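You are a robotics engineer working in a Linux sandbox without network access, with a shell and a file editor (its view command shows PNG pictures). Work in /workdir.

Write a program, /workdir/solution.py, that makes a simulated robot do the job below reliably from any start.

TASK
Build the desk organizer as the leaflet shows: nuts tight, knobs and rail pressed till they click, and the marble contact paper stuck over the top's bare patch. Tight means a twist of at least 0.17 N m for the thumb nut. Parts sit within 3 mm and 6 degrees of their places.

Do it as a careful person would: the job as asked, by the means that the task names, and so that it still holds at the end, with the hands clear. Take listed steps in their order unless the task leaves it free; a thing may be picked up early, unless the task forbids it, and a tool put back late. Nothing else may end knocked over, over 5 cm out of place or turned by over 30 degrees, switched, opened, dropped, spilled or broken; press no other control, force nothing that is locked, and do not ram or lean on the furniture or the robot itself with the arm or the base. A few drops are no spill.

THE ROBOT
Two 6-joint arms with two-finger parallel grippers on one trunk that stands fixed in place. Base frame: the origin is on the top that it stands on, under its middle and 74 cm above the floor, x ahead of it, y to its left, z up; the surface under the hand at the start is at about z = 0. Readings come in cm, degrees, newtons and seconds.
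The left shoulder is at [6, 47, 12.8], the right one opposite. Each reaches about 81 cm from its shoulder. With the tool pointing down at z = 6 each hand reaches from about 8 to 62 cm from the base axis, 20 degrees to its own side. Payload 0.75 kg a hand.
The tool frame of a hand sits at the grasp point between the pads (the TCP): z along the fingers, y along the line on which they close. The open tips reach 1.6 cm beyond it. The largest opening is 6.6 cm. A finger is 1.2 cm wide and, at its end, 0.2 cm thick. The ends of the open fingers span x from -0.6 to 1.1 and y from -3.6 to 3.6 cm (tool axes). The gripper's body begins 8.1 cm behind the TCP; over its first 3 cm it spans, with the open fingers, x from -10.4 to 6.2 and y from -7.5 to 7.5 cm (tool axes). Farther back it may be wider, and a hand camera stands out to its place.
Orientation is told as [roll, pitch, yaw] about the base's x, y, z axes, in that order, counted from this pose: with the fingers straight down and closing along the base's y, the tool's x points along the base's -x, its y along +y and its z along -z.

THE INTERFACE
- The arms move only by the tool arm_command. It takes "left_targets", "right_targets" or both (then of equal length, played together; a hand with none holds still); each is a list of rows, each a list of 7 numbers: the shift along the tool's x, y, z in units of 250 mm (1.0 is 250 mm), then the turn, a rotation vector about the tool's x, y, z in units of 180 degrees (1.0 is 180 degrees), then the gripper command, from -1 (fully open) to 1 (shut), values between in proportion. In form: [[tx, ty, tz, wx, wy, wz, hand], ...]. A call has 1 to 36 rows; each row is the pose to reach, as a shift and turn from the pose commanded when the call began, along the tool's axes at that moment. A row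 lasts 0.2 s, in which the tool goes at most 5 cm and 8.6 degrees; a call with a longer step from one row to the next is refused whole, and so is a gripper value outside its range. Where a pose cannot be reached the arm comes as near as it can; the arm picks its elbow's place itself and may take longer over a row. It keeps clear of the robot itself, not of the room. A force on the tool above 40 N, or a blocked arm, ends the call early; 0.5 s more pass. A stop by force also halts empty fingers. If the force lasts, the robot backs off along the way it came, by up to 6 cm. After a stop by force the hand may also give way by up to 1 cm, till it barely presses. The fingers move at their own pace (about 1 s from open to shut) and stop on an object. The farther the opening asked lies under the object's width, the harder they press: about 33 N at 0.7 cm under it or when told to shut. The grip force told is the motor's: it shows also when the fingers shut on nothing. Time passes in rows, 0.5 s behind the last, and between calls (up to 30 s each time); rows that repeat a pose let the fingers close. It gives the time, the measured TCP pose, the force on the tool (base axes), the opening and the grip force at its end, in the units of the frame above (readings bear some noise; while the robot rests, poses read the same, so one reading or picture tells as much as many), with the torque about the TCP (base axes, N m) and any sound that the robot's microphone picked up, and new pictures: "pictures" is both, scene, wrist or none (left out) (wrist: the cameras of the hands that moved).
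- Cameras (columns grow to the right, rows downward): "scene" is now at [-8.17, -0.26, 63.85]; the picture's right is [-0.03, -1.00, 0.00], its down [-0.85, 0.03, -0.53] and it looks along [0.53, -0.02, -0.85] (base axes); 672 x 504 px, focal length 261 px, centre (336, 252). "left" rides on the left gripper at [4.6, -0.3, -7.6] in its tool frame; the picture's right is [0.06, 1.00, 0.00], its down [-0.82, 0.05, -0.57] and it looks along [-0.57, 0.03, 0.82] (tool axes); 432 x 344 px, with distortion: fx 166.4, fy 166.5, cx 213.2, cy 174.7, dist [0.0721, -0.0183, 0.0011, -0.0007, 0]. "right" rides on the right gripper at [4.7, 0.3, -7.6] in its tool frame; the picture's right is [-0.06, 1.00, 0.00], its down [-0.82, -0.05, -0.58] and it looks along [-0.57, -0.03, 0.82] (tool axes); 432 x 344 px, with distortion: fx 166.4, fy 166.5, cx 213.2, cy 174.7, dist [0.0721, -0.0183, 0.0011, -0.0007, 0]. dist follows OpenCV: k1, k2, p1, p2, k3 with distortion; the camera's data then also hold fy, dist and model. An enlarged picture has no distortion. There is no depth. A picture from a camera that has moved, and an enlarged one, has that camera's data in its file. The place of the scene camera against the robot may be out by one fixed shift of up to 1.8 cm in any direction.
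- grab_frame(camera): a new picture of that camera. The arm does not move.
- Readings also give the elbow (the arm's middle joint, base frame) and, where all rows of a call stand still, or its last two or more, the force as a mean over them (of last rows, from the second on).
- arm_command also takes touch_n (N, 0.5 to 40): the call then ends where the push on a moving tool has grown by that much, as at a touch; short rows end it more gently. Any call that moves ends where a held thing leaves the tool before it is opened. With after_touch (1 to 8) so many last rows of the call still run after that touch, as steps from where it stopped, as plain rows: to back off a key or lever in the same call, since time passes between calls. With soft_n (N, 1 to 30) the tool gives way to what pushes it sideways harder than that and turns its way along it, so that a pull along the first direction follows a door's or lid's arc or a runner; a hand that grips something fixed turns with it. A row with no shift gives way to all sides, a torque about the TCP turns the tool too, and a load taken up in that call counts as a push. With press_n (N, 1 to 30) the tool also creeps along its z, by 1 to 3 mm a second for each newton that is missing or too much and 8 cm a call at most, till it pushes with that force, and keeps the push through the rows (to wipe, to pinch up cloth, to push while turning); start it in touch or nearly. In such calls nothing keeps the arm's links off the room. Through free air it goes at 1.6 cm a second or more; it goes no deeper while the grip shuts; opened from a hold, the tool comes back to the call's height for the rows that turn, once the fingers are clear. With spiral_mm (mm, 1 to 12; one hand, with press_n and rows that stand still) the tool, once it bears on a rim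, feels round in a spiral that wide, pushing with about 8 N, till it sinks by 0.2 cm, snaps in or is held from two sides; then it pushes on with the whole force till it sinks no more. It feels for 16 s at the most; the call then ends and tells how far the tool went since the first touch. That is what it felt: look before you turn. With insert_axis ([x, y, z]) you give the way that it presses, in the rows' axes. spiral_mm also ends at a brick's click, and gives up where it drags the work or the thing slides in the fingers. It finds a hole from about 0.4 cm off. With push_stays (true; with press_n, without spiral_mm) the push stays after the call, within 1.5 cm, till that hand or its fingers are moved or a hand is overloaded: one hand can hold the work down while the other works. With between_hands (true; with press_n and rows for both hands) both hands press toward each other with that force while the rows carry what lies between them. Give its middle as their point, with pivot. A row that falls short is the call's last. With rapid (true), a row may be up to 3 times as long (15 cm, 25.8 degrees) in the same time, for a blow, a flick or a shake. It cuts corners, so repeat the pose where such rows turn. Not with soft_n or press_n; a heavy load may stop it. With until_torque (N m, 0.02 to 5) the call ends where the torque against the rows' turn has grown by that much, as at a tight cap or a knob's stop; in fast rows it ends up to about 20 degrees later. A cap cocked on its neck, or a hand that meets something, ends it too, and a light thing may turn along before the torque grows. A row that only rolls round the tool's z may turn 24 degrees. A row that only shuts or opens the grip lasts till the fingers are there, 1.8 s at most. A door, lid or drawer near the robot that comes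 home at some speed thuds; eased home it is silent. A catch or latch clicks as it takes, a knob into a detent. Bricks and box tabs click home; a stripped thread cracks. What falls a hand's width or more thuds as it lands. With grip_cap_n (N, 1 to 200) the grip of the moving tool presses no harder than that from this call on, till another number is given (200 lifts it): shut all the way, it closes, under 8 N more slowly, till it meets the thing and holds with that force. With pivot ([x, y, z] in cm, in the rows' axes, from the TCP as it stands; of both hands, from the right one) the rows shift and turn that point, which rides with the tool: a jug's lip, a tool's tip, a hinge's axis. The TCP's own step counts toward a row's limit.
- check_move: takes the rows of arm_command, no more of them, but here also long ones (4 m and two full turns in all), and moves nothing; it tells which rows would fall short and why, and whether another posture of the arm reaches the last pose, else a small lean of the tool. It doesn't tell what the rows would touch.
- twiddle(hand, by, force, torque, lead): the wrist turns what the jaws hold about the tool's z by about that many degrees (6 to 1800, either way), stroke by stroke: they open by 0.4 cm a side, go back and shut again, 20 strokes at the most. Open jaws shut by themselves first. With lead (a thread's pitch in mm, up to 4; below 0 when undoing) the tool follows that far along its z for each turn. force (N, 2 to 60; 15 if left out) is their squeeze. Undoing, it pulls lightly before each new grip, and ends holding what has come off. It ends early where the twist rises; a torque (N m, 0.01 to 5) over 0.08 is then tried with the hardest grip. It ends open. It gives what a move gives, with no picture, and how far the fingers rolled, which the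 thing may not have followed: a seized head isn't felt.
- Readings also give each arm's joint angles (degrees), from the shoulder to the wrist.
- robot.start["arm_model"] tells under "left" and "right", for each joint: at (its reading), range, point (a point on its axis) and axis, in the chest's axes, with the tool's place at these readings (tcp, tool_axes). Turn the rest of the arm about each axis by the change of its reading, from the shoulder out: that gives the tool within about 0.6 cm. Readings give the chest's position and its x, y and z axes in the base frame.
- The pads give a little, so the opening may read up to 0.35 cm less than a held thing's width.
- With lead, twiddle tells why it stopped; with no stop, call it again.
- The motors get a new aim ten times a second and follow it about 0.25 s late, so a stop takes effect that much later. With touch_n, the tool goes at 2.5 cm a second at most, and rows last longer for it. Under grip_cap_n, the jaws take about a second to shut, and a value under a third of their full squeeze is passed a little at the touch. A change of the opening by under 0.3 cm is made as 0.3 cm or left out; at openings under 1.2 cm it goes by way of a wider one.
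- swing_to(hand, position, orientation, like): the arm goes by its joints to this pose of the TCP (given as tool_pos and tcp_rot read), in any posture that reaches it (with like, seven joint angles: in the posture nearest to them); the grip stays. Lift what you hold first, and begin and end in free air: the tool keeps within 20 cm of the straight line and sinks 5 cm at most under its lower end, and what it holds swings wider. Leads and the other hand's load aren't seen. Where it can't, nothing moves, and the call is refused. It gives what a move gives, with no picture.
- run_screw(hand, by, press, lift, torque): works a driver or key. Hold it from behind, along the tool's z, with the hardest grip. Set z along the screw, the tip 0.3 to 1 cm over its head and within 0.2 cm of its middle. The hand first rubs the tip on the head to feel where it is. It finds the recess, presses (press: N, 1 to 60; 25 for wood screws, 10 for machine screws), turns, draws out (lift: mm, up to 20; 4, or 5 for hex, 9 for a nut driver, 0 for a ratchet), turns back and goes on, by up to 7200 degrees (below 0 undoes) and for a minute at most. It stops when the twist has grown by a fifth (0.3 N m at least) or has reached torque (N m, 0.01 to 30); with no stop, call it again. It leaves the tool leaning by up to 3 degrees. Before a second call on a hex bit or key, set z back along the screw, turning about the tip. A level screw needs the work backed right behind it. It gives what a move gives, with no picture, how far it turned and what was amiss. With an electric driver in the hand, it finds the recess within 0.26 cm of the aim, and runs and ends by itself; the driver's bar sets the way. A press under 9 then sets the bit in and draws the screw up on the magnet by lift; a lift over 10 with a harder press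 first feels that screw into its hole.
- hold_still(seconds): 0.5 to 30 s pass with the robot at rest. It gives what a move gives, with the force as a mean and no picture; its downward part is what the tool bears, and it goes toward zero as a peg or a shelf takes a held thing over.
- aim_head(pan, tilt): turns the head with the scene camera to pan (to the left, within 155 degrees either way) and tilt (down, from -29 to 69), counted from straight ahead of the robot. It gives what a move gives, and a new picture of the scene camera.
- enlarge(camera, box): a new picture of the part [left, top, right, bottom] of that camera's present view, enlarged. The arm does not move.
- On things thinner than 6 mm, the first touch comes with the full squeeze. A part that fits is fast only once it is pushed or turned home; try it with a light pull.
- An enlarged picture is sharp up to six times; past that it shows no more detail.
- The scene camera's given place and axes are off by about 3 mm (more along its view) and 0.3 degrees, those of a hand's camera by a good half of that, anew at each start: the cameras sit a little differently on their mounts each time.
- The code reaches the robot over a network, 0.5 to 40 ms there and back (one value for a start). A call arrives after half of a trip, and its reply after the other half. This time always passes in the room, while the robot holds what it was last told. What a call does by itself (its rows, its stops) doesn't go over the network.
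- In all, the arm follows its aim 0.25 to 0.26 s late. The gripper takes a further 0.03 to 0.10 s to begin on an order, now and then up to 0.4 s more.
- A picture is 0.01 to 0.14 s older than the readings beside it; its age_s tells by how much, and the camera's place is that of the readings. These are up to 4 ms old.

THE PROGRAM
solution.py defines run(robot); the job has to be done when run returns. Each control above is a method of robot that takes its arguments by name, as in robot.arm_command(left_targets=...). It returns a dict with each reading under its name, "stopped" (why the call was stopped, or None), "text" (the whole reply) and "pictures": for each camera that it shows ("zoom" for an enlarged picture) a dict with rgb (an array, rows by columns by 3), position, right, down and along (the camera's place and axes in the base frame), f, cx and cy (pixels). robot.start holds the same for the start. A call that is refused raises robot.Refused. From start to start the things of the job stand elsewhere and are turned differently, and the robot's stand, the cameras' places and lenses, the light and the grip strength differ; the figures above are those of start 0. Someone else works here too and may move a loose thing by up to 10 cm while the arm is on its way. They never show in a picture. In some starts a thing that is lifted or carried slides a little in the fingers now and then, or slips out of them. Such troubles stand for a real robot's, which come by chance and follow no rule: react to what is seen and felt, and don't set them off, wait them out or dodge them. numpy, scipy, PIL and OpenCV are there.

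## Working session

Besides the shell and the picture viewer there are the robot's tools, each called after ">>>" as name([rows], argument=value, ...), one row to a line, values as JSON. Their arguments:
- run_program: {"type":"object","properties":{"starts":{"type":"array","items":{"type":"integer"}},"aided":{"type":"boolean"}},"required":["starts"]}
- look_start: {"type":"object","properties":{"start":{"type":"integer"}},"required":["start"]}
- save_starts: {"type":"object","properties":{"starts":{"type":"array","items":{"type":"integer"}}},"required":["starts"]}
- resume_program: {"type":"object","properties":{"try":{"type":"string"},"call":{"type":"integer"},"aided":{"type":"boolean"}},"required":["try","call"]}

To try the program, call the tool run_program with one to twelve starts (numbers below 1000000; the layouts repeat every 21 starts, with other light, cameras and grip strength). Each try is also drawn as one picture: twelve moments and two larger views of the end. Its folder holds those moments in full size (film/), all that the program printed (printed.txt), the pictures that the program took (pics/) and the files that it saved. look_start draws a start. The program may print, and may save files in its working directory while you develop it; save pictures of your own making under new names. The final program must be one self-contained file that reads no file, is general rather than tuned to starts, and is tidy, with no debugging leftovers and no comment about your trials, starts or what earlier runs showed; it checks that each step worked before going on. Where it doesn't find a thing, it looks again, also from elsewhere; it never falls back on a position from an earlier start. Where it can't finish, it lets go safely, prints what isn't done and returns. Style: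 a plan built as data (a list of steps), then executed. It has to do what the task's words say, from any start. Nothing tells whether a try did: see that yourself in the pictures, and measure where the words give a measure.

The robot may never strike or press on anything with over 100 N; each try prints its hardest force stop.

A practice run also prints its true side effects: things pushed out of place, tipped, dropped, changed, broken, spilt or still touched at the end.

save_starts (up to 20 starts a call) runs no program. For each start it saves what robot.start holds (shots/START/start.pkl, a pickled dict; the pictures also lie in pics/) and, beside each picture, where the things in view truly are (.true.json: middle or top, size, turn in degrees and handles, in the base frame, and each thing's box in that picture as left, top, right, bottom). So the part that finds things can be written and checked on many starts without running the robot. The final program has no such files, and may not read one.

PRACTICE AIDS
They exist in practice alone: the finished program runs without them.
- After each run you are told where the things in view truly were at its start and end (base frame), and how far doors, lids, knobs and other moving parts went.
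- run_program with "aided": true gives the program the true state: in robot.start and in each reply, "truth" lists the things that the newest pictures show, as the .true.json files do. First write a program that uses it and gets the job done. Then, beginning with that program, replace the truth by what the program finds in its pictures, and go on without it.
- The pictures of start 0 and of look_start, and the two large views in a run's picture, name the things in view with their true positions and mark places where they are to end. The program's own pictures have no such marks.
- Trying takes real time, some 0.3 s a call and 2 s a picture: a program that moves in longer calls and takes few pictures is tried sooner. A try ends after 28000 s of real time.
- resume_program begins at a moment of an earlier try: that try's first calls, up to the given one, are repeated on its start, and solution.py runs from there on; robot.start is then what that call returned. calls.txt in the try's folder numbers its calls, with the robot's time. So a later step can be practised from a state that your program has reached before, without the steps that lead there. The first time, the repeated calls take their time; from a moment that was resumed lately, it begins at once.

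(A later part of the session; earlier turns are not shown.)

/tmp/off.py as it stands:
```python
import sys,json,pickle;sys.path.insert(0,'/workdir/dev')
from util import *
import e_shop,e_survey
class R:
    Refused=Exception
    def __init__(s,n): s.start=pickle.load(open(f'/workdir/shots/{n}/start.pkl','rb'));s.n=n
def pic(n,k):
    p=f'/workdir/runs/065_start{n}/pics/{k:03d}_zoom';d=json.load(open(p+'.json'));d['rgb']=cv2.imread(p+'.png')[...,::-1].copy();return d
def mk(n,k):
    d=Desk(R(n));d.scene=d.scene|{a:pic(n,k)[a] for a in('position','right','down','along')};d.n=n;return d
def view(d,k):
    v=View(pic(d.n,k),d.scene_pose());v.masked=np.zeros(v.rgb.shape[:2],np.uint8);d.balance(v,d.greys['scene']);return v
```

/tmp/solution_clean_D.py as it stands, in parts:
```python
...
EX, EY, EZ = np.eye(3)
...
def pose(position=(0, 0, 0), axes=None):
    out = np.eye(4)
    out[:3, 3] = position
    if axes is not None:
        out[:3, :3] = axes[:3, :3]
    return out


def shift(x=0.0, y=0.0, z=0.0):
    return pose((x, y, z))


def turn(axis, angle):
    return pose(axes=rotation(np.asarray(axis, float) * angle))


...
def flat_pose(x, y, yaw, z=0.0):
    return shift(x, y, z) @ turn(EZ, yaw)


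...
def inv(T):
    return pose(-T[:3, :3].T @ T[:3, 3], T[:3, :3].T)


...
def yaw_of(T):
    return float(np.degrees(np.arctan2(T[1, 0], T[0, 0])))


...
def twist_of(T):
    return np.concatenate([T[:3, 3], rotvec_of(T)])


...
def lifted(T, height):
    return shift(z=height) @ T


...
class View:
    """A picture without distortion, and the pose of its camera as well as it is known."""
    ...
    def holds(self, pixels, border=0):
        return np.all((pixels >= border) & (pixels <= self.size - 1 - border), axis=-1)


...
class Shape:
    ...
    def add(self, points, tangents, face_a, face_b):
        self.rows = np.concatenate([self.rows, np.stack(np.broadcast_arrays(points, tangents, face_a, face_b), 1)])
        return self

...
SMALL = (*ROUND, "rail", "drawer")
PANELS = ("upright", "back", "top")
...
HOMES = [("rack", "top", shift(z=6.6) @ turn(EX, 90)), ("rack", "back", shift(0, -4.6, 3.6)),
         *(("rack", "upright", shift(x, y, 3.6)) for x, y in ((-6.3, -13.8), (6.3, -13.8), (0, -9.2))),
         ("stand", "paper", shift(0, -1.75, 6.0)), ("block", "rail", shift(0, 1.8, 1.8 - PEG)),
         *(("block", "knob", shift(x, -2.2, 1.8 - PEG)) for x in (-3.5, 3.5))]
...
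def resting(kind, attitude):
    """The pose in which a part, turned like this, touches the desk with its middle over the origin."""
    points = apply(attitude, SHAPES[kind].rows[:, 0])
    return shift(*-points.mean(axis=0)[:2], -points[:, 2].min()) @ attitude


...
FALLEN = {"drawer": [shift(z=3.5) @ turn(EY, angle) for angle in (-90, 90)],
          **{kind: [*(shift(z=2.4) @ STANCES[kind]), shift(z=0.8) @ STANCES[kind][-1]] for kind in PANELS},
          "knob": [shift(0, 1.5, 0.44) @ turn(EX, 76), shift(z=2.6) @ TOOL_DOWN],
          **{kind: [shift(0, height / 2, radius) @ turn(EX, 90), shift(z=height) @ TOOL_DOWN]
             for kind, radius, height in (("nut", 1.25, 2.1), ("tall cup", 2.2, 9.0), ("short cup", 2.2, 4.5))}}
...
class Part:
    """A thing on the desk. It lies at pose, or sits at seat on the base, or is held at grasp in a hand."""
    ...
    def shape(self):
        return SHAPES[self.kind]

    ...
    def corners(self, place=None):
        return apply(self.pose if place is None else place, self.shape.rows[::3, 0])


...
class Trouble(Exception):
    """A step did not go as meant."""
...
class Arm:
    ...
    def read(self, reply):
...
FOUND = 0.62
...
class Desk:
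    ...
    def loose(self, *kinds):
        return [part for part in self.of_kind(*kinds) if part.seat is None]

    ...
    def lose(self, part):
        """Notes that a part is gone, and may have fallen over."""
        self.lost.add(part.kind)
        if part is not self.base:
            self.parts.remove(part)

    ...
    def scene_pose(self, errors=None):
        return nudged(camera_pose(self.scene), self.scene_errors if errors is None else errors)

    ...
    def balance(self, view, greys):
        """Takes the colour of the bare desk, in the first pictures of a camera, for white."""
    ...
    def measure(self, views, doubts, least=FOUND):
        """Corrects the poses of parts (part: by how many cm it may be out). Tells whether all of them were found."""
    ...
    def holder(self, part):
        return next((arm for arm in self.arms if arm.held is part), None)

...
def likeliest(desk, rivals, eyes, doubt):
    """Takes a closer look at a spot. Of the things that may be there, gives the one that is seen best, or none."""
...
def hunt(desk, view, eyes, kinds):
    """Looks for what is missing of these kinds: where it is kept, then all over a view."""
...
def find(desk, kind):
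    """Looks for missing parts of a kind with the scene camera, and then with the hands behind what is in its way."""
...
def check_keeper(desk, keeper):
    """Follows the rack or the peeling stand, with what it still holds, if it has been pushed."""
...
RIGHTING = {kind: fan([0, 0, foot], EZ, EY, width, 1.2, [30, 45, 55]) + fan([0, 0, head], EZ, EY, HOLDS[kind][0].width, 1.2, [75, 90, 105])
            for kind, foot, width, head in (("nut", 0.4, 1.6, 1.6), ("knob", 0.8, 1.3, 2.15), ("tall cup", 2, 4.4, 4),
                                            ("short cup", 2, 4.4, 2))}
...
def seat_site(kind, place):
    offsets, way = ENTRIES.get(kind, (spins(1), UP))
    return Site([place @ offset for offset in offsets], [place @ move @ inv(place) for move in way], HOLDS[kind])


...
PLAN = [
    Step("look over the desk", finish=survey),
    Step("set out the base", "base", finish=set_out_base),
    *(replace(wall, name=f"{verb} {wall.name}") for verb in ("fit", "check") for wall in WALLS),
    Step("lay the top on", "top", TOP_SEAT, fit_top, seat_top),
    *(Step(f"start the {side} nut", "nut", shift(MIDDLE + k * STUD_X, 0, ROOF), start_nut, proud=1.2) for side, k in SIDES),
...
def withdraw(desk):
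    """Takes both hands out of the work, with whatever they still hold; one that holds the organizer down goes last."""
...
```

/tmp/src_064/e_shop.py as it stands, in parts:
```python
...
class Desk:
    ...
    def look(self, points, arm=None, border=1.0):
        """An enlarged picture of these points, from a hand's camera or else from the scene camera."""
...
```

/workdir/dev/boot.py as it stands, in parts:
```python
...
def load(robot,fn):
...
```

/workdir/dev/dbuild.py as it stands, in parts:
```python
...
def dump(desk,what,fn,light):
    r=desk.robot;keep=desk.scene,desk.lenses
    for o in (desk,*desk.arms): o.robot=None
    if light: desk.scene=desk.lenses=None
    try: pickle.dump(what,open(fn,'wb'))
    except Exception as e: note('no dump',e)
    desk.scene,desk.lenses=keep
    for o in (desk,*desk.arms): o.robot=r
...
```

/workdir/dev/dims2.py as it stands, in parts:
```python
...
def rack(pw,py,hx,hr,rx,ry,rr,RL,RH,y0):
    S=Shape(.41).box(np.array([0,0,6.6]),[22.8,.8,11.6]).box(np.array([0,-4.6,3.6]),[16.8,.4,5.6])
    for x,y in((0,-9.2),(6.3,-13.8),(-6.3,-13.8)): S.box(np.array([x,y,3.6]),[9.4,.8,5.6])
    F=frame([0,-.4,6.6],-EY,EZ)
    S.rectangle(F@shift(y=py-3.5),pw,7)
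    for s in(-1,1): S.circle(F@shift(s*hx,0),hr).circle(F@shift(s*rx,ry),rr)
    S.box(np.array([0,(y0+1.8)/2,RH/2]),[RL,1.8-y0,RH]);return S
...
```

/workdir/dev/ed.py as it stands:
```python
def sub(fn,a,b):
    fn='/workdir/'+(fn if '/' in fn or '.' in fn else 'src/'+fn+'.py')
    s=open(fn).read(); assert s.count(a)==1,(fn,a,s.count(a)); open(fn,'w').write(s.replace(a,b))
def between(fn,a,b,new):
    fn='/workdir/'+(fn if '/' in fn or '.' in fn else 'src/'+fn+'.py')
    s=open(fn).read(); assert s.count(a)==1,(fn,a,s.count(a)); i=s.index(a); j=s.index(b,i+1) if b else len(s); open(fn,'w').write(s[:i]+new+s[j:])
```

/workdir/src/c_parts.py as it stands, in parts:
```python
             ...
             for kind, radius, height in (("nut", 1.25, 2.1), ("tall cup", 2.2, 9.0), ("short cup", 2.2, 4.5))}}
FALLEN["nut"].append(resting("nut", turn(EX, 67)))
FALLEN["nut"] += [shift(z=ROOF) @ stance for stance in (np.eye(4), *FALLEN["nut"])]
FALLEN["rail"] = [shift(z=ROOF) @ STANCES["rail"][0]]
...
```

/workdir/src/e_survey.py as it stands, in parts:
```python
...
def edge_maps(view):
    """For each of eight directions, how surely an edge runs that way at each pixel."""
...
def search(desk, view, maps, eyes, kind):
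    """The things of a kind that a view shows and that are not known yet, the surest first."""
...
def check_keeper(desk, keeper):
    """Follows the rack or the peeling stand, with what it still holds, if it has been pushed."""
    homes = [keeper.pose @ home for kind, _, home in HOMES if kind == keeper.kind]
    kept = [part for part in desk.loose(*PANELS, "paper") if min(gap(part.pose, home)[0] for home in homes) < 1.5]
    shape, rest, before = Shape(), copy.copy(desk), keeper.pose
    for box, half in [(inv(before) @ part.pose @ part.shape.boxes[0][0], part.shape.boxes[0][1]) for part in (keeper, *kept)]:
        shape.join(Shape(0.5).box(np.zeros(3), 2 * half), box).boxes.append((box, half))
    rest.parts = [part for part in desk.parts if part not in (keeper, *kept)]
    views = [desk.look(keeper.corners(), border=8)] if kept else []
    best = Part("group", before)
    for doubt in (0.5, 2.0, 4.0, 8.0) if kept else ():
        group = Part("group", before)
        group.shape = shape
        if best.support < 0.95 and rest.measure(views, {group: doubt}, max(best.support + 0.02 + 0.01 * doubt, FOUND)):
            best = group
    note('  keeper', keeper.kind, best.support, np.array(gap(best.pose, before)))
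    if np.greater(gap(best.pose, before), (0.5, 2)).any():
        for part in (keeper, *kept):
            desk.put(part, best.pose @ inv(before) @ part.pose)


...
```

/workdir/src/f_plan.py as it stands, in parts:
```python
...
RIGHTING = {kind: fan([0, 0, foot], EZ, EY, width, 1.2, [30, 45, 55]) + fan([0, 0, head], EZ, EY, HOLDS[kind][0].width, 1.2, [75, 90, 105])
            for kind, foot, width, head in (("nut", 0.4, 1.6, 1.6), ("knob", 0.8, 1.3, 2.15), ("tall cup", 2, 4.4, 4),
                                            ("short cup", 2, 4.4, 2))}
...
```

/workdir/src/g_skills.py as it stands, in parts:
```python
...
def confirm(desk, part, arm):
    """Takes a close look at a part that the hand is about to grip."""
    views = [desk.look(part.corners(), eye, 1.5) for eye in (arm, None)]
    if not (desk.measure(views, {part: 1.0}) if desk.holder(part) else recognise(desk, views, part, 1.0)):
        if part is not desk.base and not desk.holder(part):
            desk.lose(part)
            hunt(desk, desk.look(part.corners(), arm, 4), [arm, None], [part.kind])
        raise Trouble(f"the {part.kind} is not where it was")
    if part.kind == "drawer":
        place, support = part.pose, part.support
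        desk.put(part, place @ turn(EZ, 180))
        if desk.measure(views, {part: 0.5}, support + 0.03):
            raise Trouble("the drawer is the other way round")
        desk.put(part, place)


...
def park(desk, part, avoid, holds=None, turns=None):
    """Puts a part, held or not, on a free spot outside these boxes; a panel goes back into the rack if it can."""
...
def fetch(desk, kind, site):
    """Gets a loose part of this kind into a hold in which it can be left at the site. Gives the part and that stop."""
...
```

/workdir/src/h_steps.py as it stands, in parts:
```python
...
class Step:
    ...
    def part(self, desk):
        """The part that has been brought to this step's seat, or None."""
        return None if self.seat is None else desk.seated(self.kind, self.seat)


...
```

View /tmp/o.png

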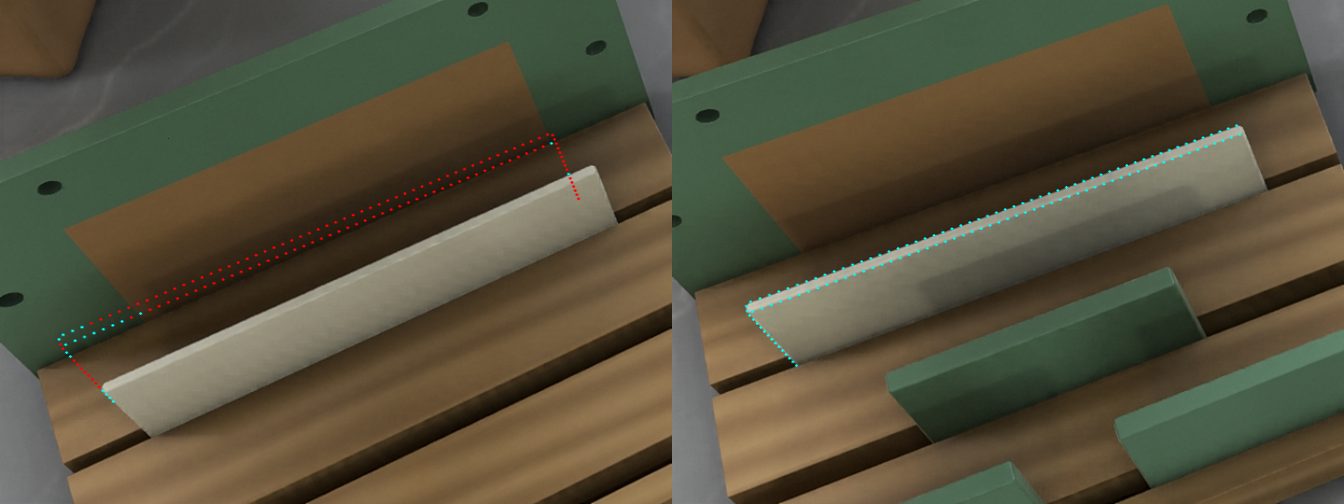

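```bash
cd /workdir; grep -n "^PEG" src/*.py; sed -n '/^def scan/,/^def /p' src/*.py; cat > /tmp/t172.py <<'EOF'
exec(open('/tmp/off.py').read())
d=mk(172,297)
for k in (301,303,297): view(d,k)
b=Part('base',flat_pose(30.6,-6.9,-75));d.base=b;d.parts=[b]
d.measure([view(d,297)],{b:1.5})
off=b.pose[:3,3]-[30.6,-6.9,0]
for k in (326,346):
    P=pose(off)@flat_pose(29.9,26.1,-65.6);rack=Part('rack',P);d.parts=[b,rack,Part('top',P@HOMES[0][2])]
    d.look=lambda *a,**kk:view(d,k)
    e_survey.check_keeper(d,rack);print(k,rack.pose[:3,3]-off,yaw_of(rack.pose))
    for j in (341,344):
        p=Part('back',rack.pose@HOMES[1][2]);d.lost={'back'};d.look=lambda *a,**kk:view(d,j);print(j,e_survey.likeliest(d,[p],[None],0.8)!=[],p.count,len(p.shape.rows)/8,p.leaning)
EOF
python3 /tmp/t172.py 2>&1 | cut -c1-200 | tail -30; sed -n '/^def all_stops/,/^def /p;/^def best_stop/,/^def /p;/^def best_leg/,/^def /p' src/f_plan.py; sed -n 25,70p dev/fake.py
```

```text
src/c_parts.py:51:PEG = 0.7
def scan(sightings, x, spans, reach):
    """Tries all values of some numbers (index: span) that move the outline by up to reach cm, and keeps the best."""
    grid = np.array(list(itertools.product(np.linspace(-1, 1, 15), repeat=len(spans))), np.float32)
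    steps, score = grid * np.float32(list(spans.values())), 0 * grid[:, 0]
    for sighting in sightings:
        sighting.search(x, 1.3 * reach)
        if sighting.count:
            skip = 1 + sighting.count // 70
            moved = steps @ np.float32(sighting.linearised(x)[1][::skip, list(spans)]).T
            misses = np.float32(sighting.offsets[::skip].T[:, None]) - moved
            width = np.float32(max(1.5, 0.15 * reach * sighting.scale))
            score += skip * (np.float32(sighting.strength[::skip].T[:, None]) / (1 + (misses / width) ** 2)).max(0).sum(1)
    x = x.copy()
    x[list(spans)] += steps[np.argmax((score + 1) * (1 - 0.03 * (grid ** 2).sum(1)))]
    return x
from b_vision import *


# ----------------------------------------------------------------------------
# The kit: colours, shapes, and where the leaflet puts each part.
# The base's x runs towards the cups, its y towards the back.
# ----------------------------------------------------------------------------

def green(log):
  measure base 0.88 [568] [-1.21  1.06  0.04 -0.   -0.01 -0.21]
  measure group 0.49 [301] [-0.38 -0.22 -0.   -0.   -0.   -0.93]
  measure group 0.6 [299] [-1.22 -0.53 -0.03  0.   -0.01  4.76]
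  measure group 0.62 [299] [-1.24 -0.53 -0.03  0.   -0.01  4.79]
  measure group 0.55 [298] [-1.36 -0.15 -0.01  0.   -0.    6.26]
  keeper rack 0.0 [0. 0.]
326 [29.9 26.1  0. ] -65.6
  measure back 0.14 [144] [-0.81  0.3   0.    0.3   0.22  3.47]
341 False 144 38.5 False
  measure back 0.18 [144] [-0.92  0.09 -0.01 -0.13 -0.12  4.8 ]
344 False 144 38.5 False
  measure group 0.48 [301] [-0.39 -0.21 -0.   -0.   -0.   -0.82]
  measure group 0.59 [299] [-1.23 -0.53 -0.03  0.   -0.01  4.83]
  measure group 0.61 [299] [-1.23 -0.53 -0.03  0.   -0.01  4.82]
  measure group 0.5 [298] [-1.32 -0.13 -0.01  0.   -0.    6.57]
  keeper rack 0.0 [0. 0.]
346 [29.9 26.1  0. ] -65.6
  measure back 0.14 [145] [-0.81  0.29  0.    0.35  0.3   3.58]
341 False 145 38.5 False
  measure back 0.17 [144] [-0.92  0.08 -0.   -0.14 -0.09  4.8 ]
344 False 144 38.5 False
def best_stop(desk, arm, part, hold, site, limit):
    """The easiest way for an arm to have a part in this hold at a site, or None if all cost more than limit."""
    stops = [Stop(arm, hold, place @ spin, spin, site.way, q, strain(arm, q) + rank / len(site.places))
             for rank, place in enumerate(site.places) for spin in (ALIKE[part.kind] if hold.width else spins(1))
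             for q in arm.postures(place @ spin @ hold.tool) if q[4] > 0 or part.kind != "paper"]
    best, hosts = None, {part} | set(desk.parts) - set(desk.loose(*SMALL, *FURNITURE * (part.kind in SMALL)))
    for stop in sorted(stops, key=lambda stop: stop.cost):
        if stop.cost >= limit:
            break
        path = stop.path = [stop.q]
        for T in [stop.tool @ shift(z=-3)] + [move @ stop.tool for move in stop.way]:
            path.append(None if path[-1] is None else arm.solve(T, path[-1], 100 if part.kind == "paper" else 60))
        if path[-1] is None:
            continue
        stop.cost += 5 * ramp(min(q[2] for q in path), 36, 22) ** 2 + 2 * ramp(min(map(arm.kin.slack, path)), 15, 0) ** 2
        rooms = {}
        load = part.bulk(inv(hold.tool)) if part.seat is None and gap(stop.place, part.pose)[0] > 0.1 else None
        for piece in (path[:1], path[1:]):
            found = list(desk.clearances(arm, piece, hold.opening, None, [part], site.beside).items())
            if load is not None:
                loaded = desk.clearances(arm, piece, hold.opening, load, hosts, False)
                found += [(other, room - (other is not FIXED)) for other, room in loaded.items() if other]
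            for other, room in found:
                rooms[other] = min(room, rooms.get(other, room))
            stop.blockers = [other for other, room in rooms.items() if room < 0.1]
            if not set(stop.blockers) <= set(desk.loose(*SMALL)):
                break
        else:
            stop.cost += 2 * ramp(min(room for room in rooms.values() if room >= 0.1), 0.9, 0.1) + 4 * len(stop.blockers)
            stop.cost += 6 * ramp(rooms[FIXED], 2.0, 0.1) ** 2 + 4 * site.beside * ramp(rooms[None], 5.0, 0.1) ** 2
            if stop.cost < limit:
                best, limit = stop, stop.cost - 0.15
    return best


def all_stops(desk, part, site, arms, leeway):
def all_stops(desk, part, site, arms, leeway):
    """The best stop for each arm and hold, as far as it comes within leeway of the very best."""
    stops, limit = [], 18.0
    for hold, arm in itertools.product(sorted(site.holds, key=lambda hold: hold.cost), arms):
        stop = hold.cost < limit and best_stop(desk, arm, part, hold, site, limit - hold.cost)
        if stop:
            stop.cost += hold.cost
            stops.append(stop)
            limit = min(limit, stop.cost + leeway)
    return sorted(stops, key=lambda stop: stop.cost)


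def free_spots(desk, part, near, count, avoid=(), turns=None):
def best_leg(desk, part, end):
    """The cost of taking a part to the end, the stops up to where it is first put down, and whether that is the end."""
    @functools.cache
    def spots(*arms):
        return free_spots(desk, part, [arm.kin.shoulder * [1, 0.25, 0] + 8 * EX for arm in arms], 8)

    @functools.cache
    def halt(stop, spot, k=None):
        """A stop with the same arm and hold at a free spot, or at one of its places."""
        return best_stop(desk, stop.arm, part, stop.hold, spot if k is None else Site([spot.places[k]]), 4.0)

    takes = all_stops(desk, part, take_site(part), desk.arms, 9.0)
    cost, *stops = direct_leg(desk, part, takes, end)
    best, passed = (cost, stops, True), part.kind in ("rail", "upright", "back")
    leaves = all_stops(desk, part, end, desk.arms, 6.0 if passed else 4.0) if cost > 4.5 and part.kind not in ("top", "paper") else []
    for take, leave in sorted(itertools.product(takes, leaves), key=lambda pair: pair[0].cost + pair[1].cost):
        cost = take.cost + leave.cost + 3.0
        pair = passed and cost + 3 < best[0] and meeting(desk, part, take, leave)
        if pair and cost + pair[0].cost + pair[1].cost < best[0]:
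            best = (cost + pair[0].cost + pair[1].cost, [take, *pair, leave], True)
        for spot in spots(take.arm, leave.arm) if not passed and cost + 1.5 < best[0] else ():
            for k in range(len(spot.places)) if cost + 1.5 < best[0] and halt(take, spot) and halt(leave, spot) else ():
                down = halt(leave, spot, k) and halt(take, spot, k)
                if down and cost + down.cost + halt(leave, spot, k).cost < best[0]:
                    best = (cost + down.cost + halt(leave, spot, k).cost, [take, down], False)
    return best
real=g_skills.pick
g_skills.confirm=g_skills.find=lambda *a:None
def fpick(desk,part,stop):
    r=desk.robot;r.picking=stop.arm;r.w[stop.arm.name]=stop.hold.width-.1
    try: real(desk,part,stop)
    finally: r.picking=False
g_skills.pick=fpick
EXTRA={0:('knob',53,30),4:('knob',55,-33),7:('nut',45,-25),12:('knob',53,-1)}
def make(n):
    r=Fake(n);desk=r.desk=Desk(r);r.aims={};r.w={};r.picking=False
    for a in desk.arms: a.swing(Arm.REST)
    desk.parts=pickle.load(open(f'/workdir/cache/parts{n}.pkl','rb'));desk.base=desk.parts[0]
    rng=np.random.default_rng(n+100*int(os.environ.get('SEED',0)))
    for p in desk.parts*bool(int(os.environ.get('SEED',0))): p.pose=nudged(p.pose,on_desk(rng.normal(size=3)*[.5,.5,1]))
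    if n in EXTRA and missing(desk,EXTRA[n][0]): desk.parts.append(Part(EXTRA[n][0],shift(*EXTRA[n][1:])))
    desk.fixtures += [(pose(bag.pose[:3, 3]) @ place, half) for bag in desk.of_kind("bag") for place, half in SURROUNDINGS]
    if os.environ.get('RUN'):
        import boot
        d=boot.load(type('R',(),{'start':{},'Refused':Exception})(),'/workdir/runs/'+os.environ['RUN']+'.pkl')
        desk.parts,desk.base,desk.fixtures=d.parts,d.base,d.fixtures
    return desk
if __name__=='__main__':
    LAST=[];ras=f_plan.all_stops
    def fas(*a): LAST.append(a);return ras(*a)
    for m in (f_plan,g_skills,h_steps): m.all_stops=fas
    verbose='-v' in sys.argv
    for n in [int(a) for a in sys.argv[1:] if a.isdigit()]:
        log=[]
        def nt(*w):
            if verbose and not w[0].startswith(' '): print(*(np.round(x,1) if isinstance(x,(np.ndarray,float)) else x for x in w))
            if w[0]=='leg': log.append(f"{w[1][:4]}{'' if w[2] else '*'}{w[3][0].upper()}{w[4]:.0f}")
            if w[0]=='trial': log.append(f'<{w[1][0]:.0f},{w[1][1]:.0f},{w[2]:.0f}:{w[3].sum():.0f}>')
            if w[0]=='park': log.append('PARK:'+w[1])
            if w[0]=='reach': log.append(f"({w[2][0].upper()}{w[3]:.0f})")
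        for m in (e_shop,g_skills,h_steps,f_plan): m.note=nt
        desk=make(n);t0=time.process_time()
        for step in PLAN[int(os.environ.get('FIRST',1)):int(os.environ.get('LAST',99))+1]:
            t=time.process_time()
            try: perform(desk,step);desk.clear_view()
            except Exception as e:
                log.append(f'\n   !!{step.name}: {e} '+'>'.join(f'{f.name}:{f.lineno}' for f in traceback.extract_tb(e.__traceback__)[2:])+'\n')
                if not isinstance(e,(Trouble,ValueError)): break
                if '-w' in sys.argv:
                    import why
                    r=desk.robot;r.n=0;save(desk,f'/tmp/f{n}')
                    print('base',desk.base.pose[:2,3],[(p.kind,p.pose[:3,3].round(),round(yaw_of(p.pose))) for p in desk.loose(*SMALL) if p.kind==step.kind or p.kind in str(e)])
```

```bash
cd /workdir; grep -n "^def check_keeper" -A22 src/e_survey.py | tail -13; cat > /tmp/e.py <<'EOF'
from ed import *
between('e_survey','''    for doubt in (0.5, 2.0, 4.0, 8.0) if kept else ():
''','''            best = group
''','''    # A fit can settle on the wrong one of the parallel edges, so it is also begun a little before and behind.
    for offset, doubt in itertools.product((0, -1, 1, -2, 2, -3, 3, -5, 5, -8, 8) if kept else (), (0.5, 2.0, 4.0, 8.0)):
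        group = Part("group", before @ shift(y=offset))
        group.shape = shape
        if best.support < (0.8 if offset else 0.95) and rest.measure(
                views, {group: doubt}, max(best.support + 0.02 + 0.01 * doubt, 0.82 if offset else FOUND)):
''')
sub('f_plan','("nut", 0.4, 1.6, 1.6), ("knob", 0.8, 1.3, 2.15)','("nut", 0.0, 1.6, 1.6), ("knob", 0.55, 1.3, 2.15)')
sub('c_parts','''FALLEN["nut"].append(resting("nut", turn(EX, 67)))
''','''FALLEN["knob"].append(resting("knob", turn(EX, 90)))
FALLEN["nut"].append(resting("nut", turn(EX, 67)))
''')
EOF
cd dev; python3 - < /tmp/e.py; cd ..
cat > /tmp/t172.py <<'EOF'
exec(open('/tmp/off.py').read())
import time
e_shop.note=e_survey.note=lambda *a:None
d=mk(172,297)
for k in (301,303,297): view(d,k)
b=Part('base',flat_pose(30.6,-6.9,-75));d.base=b;d.parts=[b]
d.measure([view(d,297)],{b:1.5})
off=b.pose[:3,3]-[30.6,-6.9,0];rng=np.random.default_rng(0)
for i in range(14):
    s=np.array([29.9,26.1,-65.6]) if i==0 else [27.6,25.1,-61]+rng.uniform(-1,1,3)*[5,5,12]
    P=pose(off)@flat_pose(*s);rack=Part('rack',P);d.parts=[b,rack,Part('top',P@HOMES[0][2])]
    d.look=lambda *a,**kk:view(d,326);t=time.time()
    e_survey.check_keeper(d,rack);t=time.time()-t
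    p=Part('back',rack.pose@HOMES[1][2]);d.lost={'back'};d.look=lambda *a,**kk:view(d,341)
    print(np.round(s,1),np.round(rack.pose[:2,3]-off[:2],1),round(yaw_of(rack.pose),1),round(t,1),e_survey.likeliest(d,[p],[None],0.8)!=[],round(p.support,2))
print('--186')
d=mk(186,1246)
for k in (1259,1247,1246): view(d,k)
t=Part('top',flat_pose(30.9,6.2,-90,7));d.parts=[];d.measure([view(d,1246)],{t:1.5});off=t.pose[:3,3]-[30.9,6.2,7];print(off,t.support)
d.scene_errors[:3]=-off;d.base=Part('base',flat_pose(30.9,2.8,-90));d.parts=[d.base];d.lost={'knob'}
tiles=[[pic(186,1248+3*r+c) for c in range(3)] for r in range(3)]
v=View(tiles[0][0]|{'rgb':np.vstack([np.hstack([t['rgb'] for t in row]) for row in tiles])},d.scene_pose());v.masked=np.zeros(v.rgb.shape[:2],np.uint8);d.balance(v,d.greys['scene'])
d.look=lambda *a,**kk:view(d,1259)
for p in e_survey.search(d,v,e_survey.edge_maps(v),[None],'knob'): print(np.round(p.pose[:3],2),p.support,p.toppled)
pickle.dump(p.pose,open('/tmp/knob.pkl','wb'))
EOF
python3 /tmp/t172.py 2>&1 | cut -c1-200 | tail -30; cat dev/fall.sh; sed -n 70,90p dev/fake.py
```

```text
221-    for doubt in (0.5, 2.0, 4.0, 8.0) if kept else ():
222-        group = Part("group", before)
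223-        group.shape = shape
224-        if best.support < 0.95 and rest.measure(views, {group: doubt}, max(best.support + 0.02 + 0.01 * doubt, FOUND)):
225-            best = group
226-    note('  keeper', keeper.kind, best.support, np.array(gap(best.pose, before)))
227-    if np.greater(gap(best.pose, before), (0.5, 2)).any():
228-        for part in (keeper, *kept):
229-            desk.put(part, best.pose @ inv(before) @ part.pose)
230-
231-
232-def check_desk(desk):
233-    """Makes sure that the base and the loose parts are where they were, and looks for those that are not."""
[ 29.9  26.1 -65.6] [27.8 25.1] -60.7 0.5 True 0.97
[ 29.   22.8 -72. ] [27.8 25.1] -60.6 1.7 True 0.97
[ 22.8  28.2 -51.1] [22.8 28.2] -51.1 3.2 False 0.36
[ 28.7  27.4 -60. ] [27.8 25.1] -60.7 0.4 True 0.97
[ 32.   28.3 -72.9] [27.7 25.2] -60.8 1.3 True 0.97
[ 31.2  20.4 -55.5] [29.6 21.7] -60.6 3.0 True 0.75
[ 24.4  28.7 -60. ] [27.8 25.1] -60.7 0.6 True 0.97
[ 25.6  24.3 -72.3] [27.7 25.1] -60.7 0.6 True 0.97
[ 23.8  26.8 -57.5] [27.8 25.1] -60.7 0.3 True 0.97
[ 28.8  23.9 -49.1] [27.8 25.1] -60.7 0.3 True 0.97
[ 32.4  27.  -57.4] [27.8 25.1] -60.7 0.6 True 0.97
[ 29.5  24.  -69.8] [27.7 25.2] -60.8 0.5 True 0.97
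[ 29.8  25.4 -65.6] [27.8 25.1] -60.7 0.5 True 0.97
[ 27.5  29.  -50.6] [27.7 25.2] -60.9 2.3 True 0.97
--186
[ 0.87  -0.751 -0.079] 0.7055393586005831
[[ -1.    -0.    -0.07  17.15]
 [ -0.07   0.     1.   -18.25]
 [  0.     1.    -0.     0.88]] 0.7515923566878981 True
python3 fake.py $(seq 0 9) > /tmp/o1 2>&1 & python3 fake.py $(seq 10 19) > /tmp/o2 2>&1; wait; cat /tmp/o1 /tmp/o2 | grep -v '^ *$' | cut -c1-260 | head -c 6000
                    print('base',desk.base.pose[:2,3],[(p.kind,p.pose[:3,3].round(),round(yaw_of(p.pose))) for p in desk.loose(*SMALL) if p.kind==step.kind or p.kind in str(e)])
                    for a in LAST[-2:]*('reach' in str(e) and 'far' not in str(e)): print(a[1].kind,a[2].places[0][:3,3]);why.why(*a[:4],short=True)
                    break
                for a in desk.arms: a.held=None;a.swing(Arm.REST)
                if step.seat is not None and desk.loose(step.kind):
                    desk.loose(step.kind)[0].seat=step.seat;desk.set_base(desk.base.pose)
            if time.process_time()-t>6: log.append(f'[{time.process_time()-t:.0f}s]')
        print(n,' '.join(l for l in log if not (l[-1] in '0123' and not l[-2].isdigit()) and not (l[0]=='(' and l[-2] in '0123')),f'sim {desk.robot.t:.0f} cpu {time.process_time()-t0:.0f}',flush=True)
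```

```bash
cd /workdir; grep -n "^SMALL\|^THINGS\|^PANELS\|^FURNITURE" -A1 src/*.py | cut -c1-200; grep -n "confirm(" src/*.py; sed -n '/    def calibrate/,/    def [a-z_]*(self/p' src/e_shop.py; sed -n '/^PLAN/,/^]/p' src/h_steps.py | cut -c1-170; cat dev/dbuild.py; tail -22 runs/065_start176/calls.txt | tr '\n' ';'
```

```text
src/c_parts.py:41:SMALL = (*ROUND, "rail", "drawer")
src/c_parts.py:42:PANELS = ("upright", "back", "top")
src/c_parts.py-43-DECK = 1.6
--
src/e_survey.py:9:THINGS = {"leaflet": 1, "rack": 1, "upright": 3, "back": 1, "top": 1, "bag": 1, "block": 1, "drawer": 2,
src/e_survey.py-10-          "stand": 1, "paper": 1, "short cup": 1, "tall cup": 1, "rail": 1, "nut": 2, "knob": 2}
src/e_survey.py:11:FURNITURE = ("rack", "stand", "block", "leaflet", "bag")
src/e_survey.py-12-HUES = COLOURS | {"base": green, "top": green, "short cup": blue, "rack": lambda log: np.maximum(green(log), brown(log))}
src/g_skills.py:17:def confirm(desk, part, arm):
src/g_skills.py:40:    confirm(desk, part, arm)
    def calibrate(self, arms):
        """Finds the errors of the scene camera and of these arms, and corrects the parts that were seen with the old ones."""
        base, shape = self.base.pose, self.base.shape
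        before = self.scene_pose()
        view = self.look(self.base.corners())
        records = [(None, None, *self.locate_camera(view, shape, base, [3] * 6, 2.0, self.blocks(self.base))[:2])]
        misses = self.adjust(records, base)
        for arm in arms:
            for q in self.viewpoints(arm):
                self.travel(arm, q, rest=2)
                known = sum(record[0] is arm for record in records)
                if known == 0:
                    view = self.look(apply(arm.tool, FINGERS.rows[:, 0]), arm, 0.3)
                    view.pose, view.masked = arm.camera_in_hand(), None
                    records.append((arm, None, *self.locate_camera(view, FINGERS, np.eye(4), Arm.SPREAD[11:], 0.4)[:2]))
                view = self.look(self.base.corners(), arm, 1.5)
                seen, weight, support = self.locate_camera(view, shape, self.base.pose, [1.5] * 3 + [5] * 3,
                                                           3.5 if known < 4 else 1.5, self.blocks(self.base))
                if support > 0.7:
                    records.append((arm, arm.q, seen, weight))
                    misses = self.adjust(records, base)
                    note('cal', arm.name, round(support, 2), np.round(misses, 1))
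            self.travel(arm, Arm.REST)
        for part in self.parts:
            if part is not self.base:
                eye, ray = self.scene_pose()[:3, 3], (self.scene_pose() @ inv(before))[:3, :3] @ (part.pose - before)[:3, 3]
                part.pose = pose(eye + ray * (part.pose[2, 3] - eye[2]) / ray[2], part.pose)
        note('errors', self.left.errors, self.right.errors, self.scene_errors)
        if any(sum(record[0] is arm and miss < 6 for record, miss in zip(records, misses)) < 5 for arm in arms):
            raise Trouble("the hand cameras do not agree on where the base is")

    def watch(self, arm, points, side, rises=(25, 40, 55), beside=()):
PLAN = [
    Step("look over the desk", finish=survey),
    Step("set out the base", "base", finish=set_out_base),
    *(replace(wall, name=f"{verb} {wall.name}") for verb in ("fit", "check") for wall in WALLS),
    Step("lay the top on", "top", TOP_SEAT, fit_top, seat_top),
    *(Step(f"start the {side} nut", "nut", shift(MIDDLE + k * STUD_X, 0, ROOF), start_nut, proud=1.2) for side, k in SIDES),
    Step("tighten the nuts", "nut", finish=tighten_nuts),
    Step("stick the paper over the patch", "paper", shift(MIDDLE, PATCH_Y, ROOF), lay_paper, smooth_paper),
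    Step("press the rail in", "rail", shift(MIDDLE, RAIL_Y, ROOF - PEG), fit_rail, click_rail),
    *(Step(f"slide the {side} drawer in", "drawer", bay, fit_drawer, shut_drawer) for side, bay in BAYS),
    *(Step(f"press the {side} knob in", "knob", bay @ shift(z=4.85 - PEG), fit_knob) for side, bay in BAYS),
    Step("straighten the back panel", "back", WALLS[-1].seat, finish=straighten_back),
    Step("set the tall cup in", "tall cup", shift(12.5, 2.9, 1.0), fit_cup),
    Step("set the short cup in", "short cup", shift(12.5, -2.9, 1.0), fit_cup),
]
"""One file with the notes left in."""
import re,glob
out=[re.sub(r'^from [a-h]_\w+ import \*\n+','',open(fn).read(),flags=re.M) for fn in sorted(glob.glob('/workdir/src/*.py'))]
b=open('/workdir/dev/boot.py').read()
tail='''
import sys,types,pickle,os,time,traceback
_m=sys.modules['h_steps']=types.ModuleType('h_steps')
for _k,_v in list(globals().items()):
    if isinstance(_v,(type,types.FunctionType)) and _v.__module__ in (Trouble.__module__,run.__module__) and _k not in('Trouble','run'):
        _v.__module__='h_steps';setattr(_m,_k,_v)
COUNT=[0]
def note(*words):
    with open('notes.txt','a') as f: print(*(np.round(w,2) if isinstance(w,(np.ndarray,float)) else w for w in words),file=f)
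def SHOW(*a): COUNT[0]+=1
np.set_printoptions(suppress=True,linewidth=200)
'''+b[b.index('class Proxy'):b.index('def from_truth')]+'''
def dump(desk,what,fn,light):
    r=desk.robot;keep=desk.scene,desk.lenses
    for o in (desk,*desk.arms): o.robot=None
    if light: desk.scene=desk.lenses=None
    try: pickle.dump(what,open(fn,'wb'))
    except Exception as e: note('no dump',e)
    desk.scene,desk.lenses=keep
    for o in (desk,*desk.arms): o.robot=r
def RECORD(desk,views,doubts):
    if len(views)>1 or len(doubts)>1 or desk.lost:
        os.makedirs('rec',exist_ok=True);dump(desk,(desk,views,doubts),f'rec/{COUNT[0]+1:03d}.pkl',True)
    note('  [fit %d call %d]'%(COUNT[0]+1,desk.robot.n))
def FAILED(desk,step,e):
    print(step.name,'FAILED',str(e)[:110],'call',desk.robot.n);note('FAILED '+traceback.format_exc(limit=-3))
_attempt,_run=attempt,run
def attempt(desk,step):
    k=[s is step for s in PLAN].index(True);dump(desk,(desk.robot.n,desk),f's{k}.pkl',False)
    note(f'#### {k} {step.name} call {desk.robot.n} t {desk.robot.t} cpu {time.process_time():.0f}')
    flaw=_attempt(desk,step);dump(desk,(desk.robot.n,desk),'end.pkl',False)
    return flaw
def run(robot): _run(Proxy(robot))
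'''
open('/workdir/solution.py','w').write('\n\n'.join(out)+tail)
639 798.7 s enlarge;640 800.4 s arm_command;641 801.3 s arm_command;642 802.6 s arm_command;643 803.8 s arm_command;644 805.5 s arm_command;645 813.4 s arm_command;646 813.4 s enlarge;647 813.7 s enlarge;648 813.8 s enlarge;649 814.1 s enlarge;650 814.2 s enlarge;651 814.4 s enlarge;652 823.3 s arm_command;653 823.4 s enlarge;654 823.4 s enlarge;655 825.1 s arm_command;656 826.0 s arm_command;657 827.2 s arm_command;658 828.1 s arm_command;659 829.9 s arm_command;660 836.3 s arm_command;
```

View /workdir/runs/065_start176/pics/689_zoom.png

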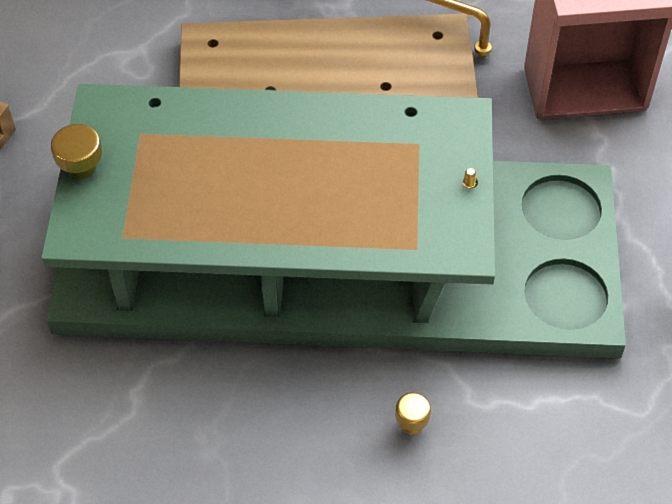

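```bash
cd /workdir; cat > /tmp/e.py <<'EOF'
from ed import *
sub('g_skills','''        if part is not desk.base and not desk.holder(part):
            desk.lose(part)
''','''        if part.kind in PANELS and part.kind not in desk.lost:
            # The whole rack may have been moved, and is found best with all its panels.
            desk.lost.add(part.kind)
        elif part is not desk.base and not desk.holder(part):
            desk.lose(part)
''')
EOF
cd dev; python3 - < /tmp/e.py; cd ..; sed -n '/^def lay_paper/,/^def /p' src/h_steps.py | head -40; sed -n '/^def seat_top/,/^def /p;/^def inspect/,/^def /p' src/h_steps.py; grep -n "lost" src/*.py | cut -c1-150; sed -n 40,46p dev/boot.py; python3 - <<'EOF'
import sys;sys.path.insert(0,'/workdir/dev')
from boot import *
for r in (150,152,154,159,166): 
    n,d=pickle.load(open(f'/workdir/runs/064_start{r}/s2.pkl','rb'));print(r,n,[(p.kind,p.pose[:3,3].round().tolist()) for p in d.loose('nut','knob')])
EOF
```

```text
def lay_paper(desk, kind, seat):
    """Trails the sheet onto the top on its far edge, where the glue does not take, and keeps it in line while tipping it flat."""
    job = Fitting(desk, kind, desk.seated("top", TOP_SEAT), inv(TOP_SEAT) @ seat)
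    arm = job.arm
    job.part.grasp = inv(lifted(job.stop.tool, -1.2)) @ job.place
    arm.move(*(job.tool(move) for move in TRAIL[::-1]), speed=6, rest=2)
    job.watch(job.part.corners(TRAIL[0]), EZ)
    job.eyes = [job.helper, None] if job.helper in job.eyes else [None]
    job.look(1.2)
    job.line_up(TRAIL[0], 0.05, 0.3, PAPER_EDGE)
    for angle in (13, 11, 9, 7, 5.2, 3.5):
        job.look()
        arm.take_stock()
        arm.move(job.tool(page(angle)), speed=1, rest=1)
        note('   page', angle, job.offset(PAPER_EDGE), twist_of(inv(job.place) @ job.part.pose)[3:])
    for _ in range(3):
        job.look()
        if max(norm(job.offset(PAPER_EDGE + x * EX)[:2]) for x in (-7, 7)) < 0.17:
            break
        job.line_up(page(4), 0.05, 0.4, PAPER_EDGE)
    TRUTH(desk, kind)
    for angle in (1.5, -1.5):
        arm.take_stock()
        arm.move(job.tool(page(angle)), speed=0.6, rest=2)
        note('   page', angle, job.offset(PAPER_EDGE), twist_of(inv(job.place) @ job.part.pose)[3:])
    job.release()
    job.part.fast, job.host.shape = True, make_top()
    arm.opening, arm.exit = 1.2, []
    arm.move(lifted(arm.tool, 0.2), rest=3)
    arm.back_off(3.5)


def smooth_paper(desk, _kind, _seat):
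def seat_top(desk, kind, seat):
    """Where the top hangs on a stud, the fingertips rub it round lightly till it drops; a hard push would skew the walls."""
    top = desk.seated(kind, seat)
    desk.measure([desk.look(top.corners(), border=6)], {desk.base: 0.4, top: 0.5})
    for x in (-STUD_X, STUD_X):
        if apply(inv(seat) @ top.seat, x * EX)[2] > 0.4:
            circle = [apply(spin, [0.45, 0, -0.4]) for spin in spins(8)]
            stroke(desk, top, [[0.8 * x, 0, 0]] + np.array([EZ, -0.4 * EZ, *circle, *circle, EZ]), 4)
    desk.put(top, desk.base.pose @ seat)


def regrip(arm, middle, angle):
def inspect(desk, step, proud):
    """Raises Trouble unless the step's part is seen in its seat. One that has missed it counts as loose again."""
    desk.clear_view()
    part = step.part(desk)
    believed, limits = part.seat, (0.3 if part.kind == "paper" else 0.45, proud, 3 + 10 * proud)
    views = [desk.look(part.corners(), border=6)]
    fine = desk.measure(views, {desk.base: 0.6, part: 0.5}) and np.less(misfit(part, step), limits).all()
    note('  sits', part.kind, np.array(misfit(part, step)), part.support)
    desk.put(part, desk.base.pose @ believed)
    if fine:
        return
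    check_base(desk)
    views = [desk.look(part.corners(), border=6)]
    for arm in desk.nearest_arms(part.corners()):
        if desk.watch(arm, part.corners(), desk.base.pose[:3, 0 if part.kind == "upright" else 1]):
            views.append(desk.look(part.corners(), arm, 6))
            desk.retire(arm)
            break
    least, found = FOUND, None
    for out, doubt in ((0, 0.5), (0.6, 0.5), (0, 1.5), (2.5, 1.5), (5, 1.5)):
        desk.put(part, desk.base.pose @ believed @ shift(z=out))
        if least < 0.97 and desk.measure(views, {desk.base: 0.6, part: doubt}, least):
            least, found = part.support + 0.03, part.seat
    desk.put(part, desk.base.pose @ (believed if found is None else found))
    if found is not None:
        beside, above, tilt = misfit(part, step)
        if part.kind == "back" and tilt > limits[2] and (out := overhang(desk, part, step.seat)) is not None:
            tilt = abs(np.degrees(out / 5.6) + 3)
        note('  sits2', part.kind, np.array(misfit(part, step)), least - 0.03)
        if np.less((beside, above, tilt), limits).all():
            return
        if not part.fast and (beside > 0.6 or not step.finish):
            part.seat = None
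        raise Trouble(f"the {part.kind} sits {10 * np.hypot(beside, above):.0f} mm and {tilt:.0f} degrees off its place")
    if not part.fast:
        desk.lose(part)
        find(desk, part.kind)
        desk.parts += [part] * (missing(desk, part.kind) > 0)
    raise Trouble(f"the {part.kind} is not to be seen in its place")


def perform(desk, step):
src/e_shop.py:40:        self.parts, self.lost, self.last_stop = [], set(), None
src/e_shop.py:62:        self.lost.add(part.kind)
src/e_survey.py:84:    if kind == "paper" or kind in PANELS and kind not in desk.lost:
src/e_survey.py:86:    return [*STANCES.get(kind, spins(1)), *FALLEN.get(kind, []) * (kind in desk.lost)]
src/e_survey.py:92:    if part.kind not in desk.lost or part.kind in ROUND or not 0.3 < part.support < 0.78:
src/e_survey.py:239:    quarters, gone = {}, {kind for kind in desk.lost if missing(desk, kind)}
src/e_survey.py:255:        desk.lost |= gone
src/g_skills.py:21:        if part.kind in PANELS and part.kind not in desk.lost:
src/g_skills.py:23:            desk.lost.add(part.kind)
src/g_skills.py:138:            desk.lost ^= {kind}
    n,desk=pickle.load(open(fn,'rb'));r=Proxy(robot,n)
    desk.left.partner,desk.right.partner=desk.right,desk.left
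    if not hasattr(desk,'greys'): desk.greys={'scene':[],'left':[],'right':[]}
    for a in desk.arms:
        if a.hold is not None:
            for hs in [*HOLDS.values(),*FIRST_HOLDS.values()]:
                for h in hs:
150 78 [('nut', [49.0, -18.0, -0.0]), ('nut', [43.0, -15.0, -0.0]), ('knob', [48.0, 27.0, -0.0]), ('knob', [47.0, 34.0, -0.0])]
152 121 [('nut', [25.0, -31.0, -0.0]), ('nut', [7.0, -15.0, 0.0]), ('knob', [18.0, -17.0, 0.0]), ('knob', [17.0, -26.0, 0.0])]
154 79 [('knob', [43.0, -34.0, -0.0]), ('nut', [19.0, -32.0, 0.0]), ('knob', [45.0, 33.0, -0.0])]
159 102 [('nut', [26.0, -28.0, -0.0]), ('nut', [22.0, -16.0, -0.0]), ('knob', [52.0, 16.0, -0.0])]
166 88 [('nut', [25.0, -32.0, -0.0]), ('nut', [29.0, -24.0, 0.0]), ('knob', [25.0, 30.0, 0.0]), ('knob', [54.0, 12.0, -0.0])]
```

```bash
cd /workdir; cat > /tmp/e.py <<'EOF'
from ed import *
between('g_skills','''        if part.kind in PANELS and part.kind not in desk.lost:
''','''        raise Trouble(f"the {part.kind} is not where it was")''','''        lying = part is not desk.base and not desk.holder(part)
        if lying and (part.kind in SMALL or part.kind in desk.lost):
            desk.lose(part)
            hunt(desk, desk.look(part.corners(), arm, 4), [arm, None], [part.kind])
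        elif lying:
            # Its rack or stand may have been moved, and is found best together with all that it holds.
            desk.lost.add(part.kind)
''')
EOF
cd dev; python3 - < /tmp/e.py; cd ..; cat > solution.py <<'EOF'
import sys;sys.path.insert(0,'/workdir/dev')
from boot import *
import e_shop,e_survey,f_plan,g_skills,h_steps,d_arm
def nt(*words):
    with open('notes.txt','a') as f: print(*(np.round(w,2) if isinstance(w,(np.ndarray,float)) else w for w in words),file=f)
def run(robot):
    for m in (e_shop,e_survey,f_plan,g_skills,h_steps,d_arm): m.note=nt
    desk=load(robot,'/workdir/runs/064_start166/s2.pkl');G=g_skills
    keep=[(desk.base.pose,[21,12,30])]
    def say(w,kind): print(w,desk.robot.n,[(p.pose[:3,3].round(1).tolist(),p.pose[:3,2].round(2).tolist(),round(p.support,2)) for p in desk.loose(kind)],flush=True)
    def turns(st): return [turn(EZ,y)@lifted(st,.1) for y in range(0,360,45)]
    for kind,k,idx in (('nut',12,1),('knob',19,1)):
        try:
            part=desk.loose(kind)[idx];other=desk.loose(kind)[1-idx];other.seat=inv(desk.base.pose)@other.pose
            G.park(desk,part,keep,None,turns(resting(kind,turn(EX,90))));h_steps.withdraw(desk)
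            desk.lose(part);e_survey.find(desk,kind);say('lying',kind);part=desk.loose(kind)[0]
            if kind=='nut':
                G.park(desk,part,keep,f_plan.RIGHTING[kind][:6],[lifted(FALLEN[kind][1],.1)]);h_steps.withdraw(desk)
                desk.lose(part);e_survey.find(desk,kind);say('upside',kind)
            for t in range(2):
                try:
                    part,_=G.fetch(desk,kind,f_plan.seat_site(kind,desk.base.pose@PLAN[k].seat));say('fetched',kind)
                    arm=desk.holder(part);desk.measure([desk.look(part.corners(),e,1.5) for e in (arm,None)],{part:1.0});print(part.support,twist_of(part.grasp@arm.hold.tool).round(1))
                    G.park(desk,part,keep);break
                except Trouble as e: print('trouble',e)
                finally: h_steps.withdraw(desk)
        except Exception: print(traceback.format_exc(limit=-2));h_steps.withdraw(desk)
EOF
python3 -c "
import solution as s; print(s.PLAN[12].name, s.PLAN[19].name, s.resting, s.Trouble)"
```

```text
start the right nut press the right knob in <function resting at 0x7f93bef111c0> <class 'd_arm.Trouble'>
```

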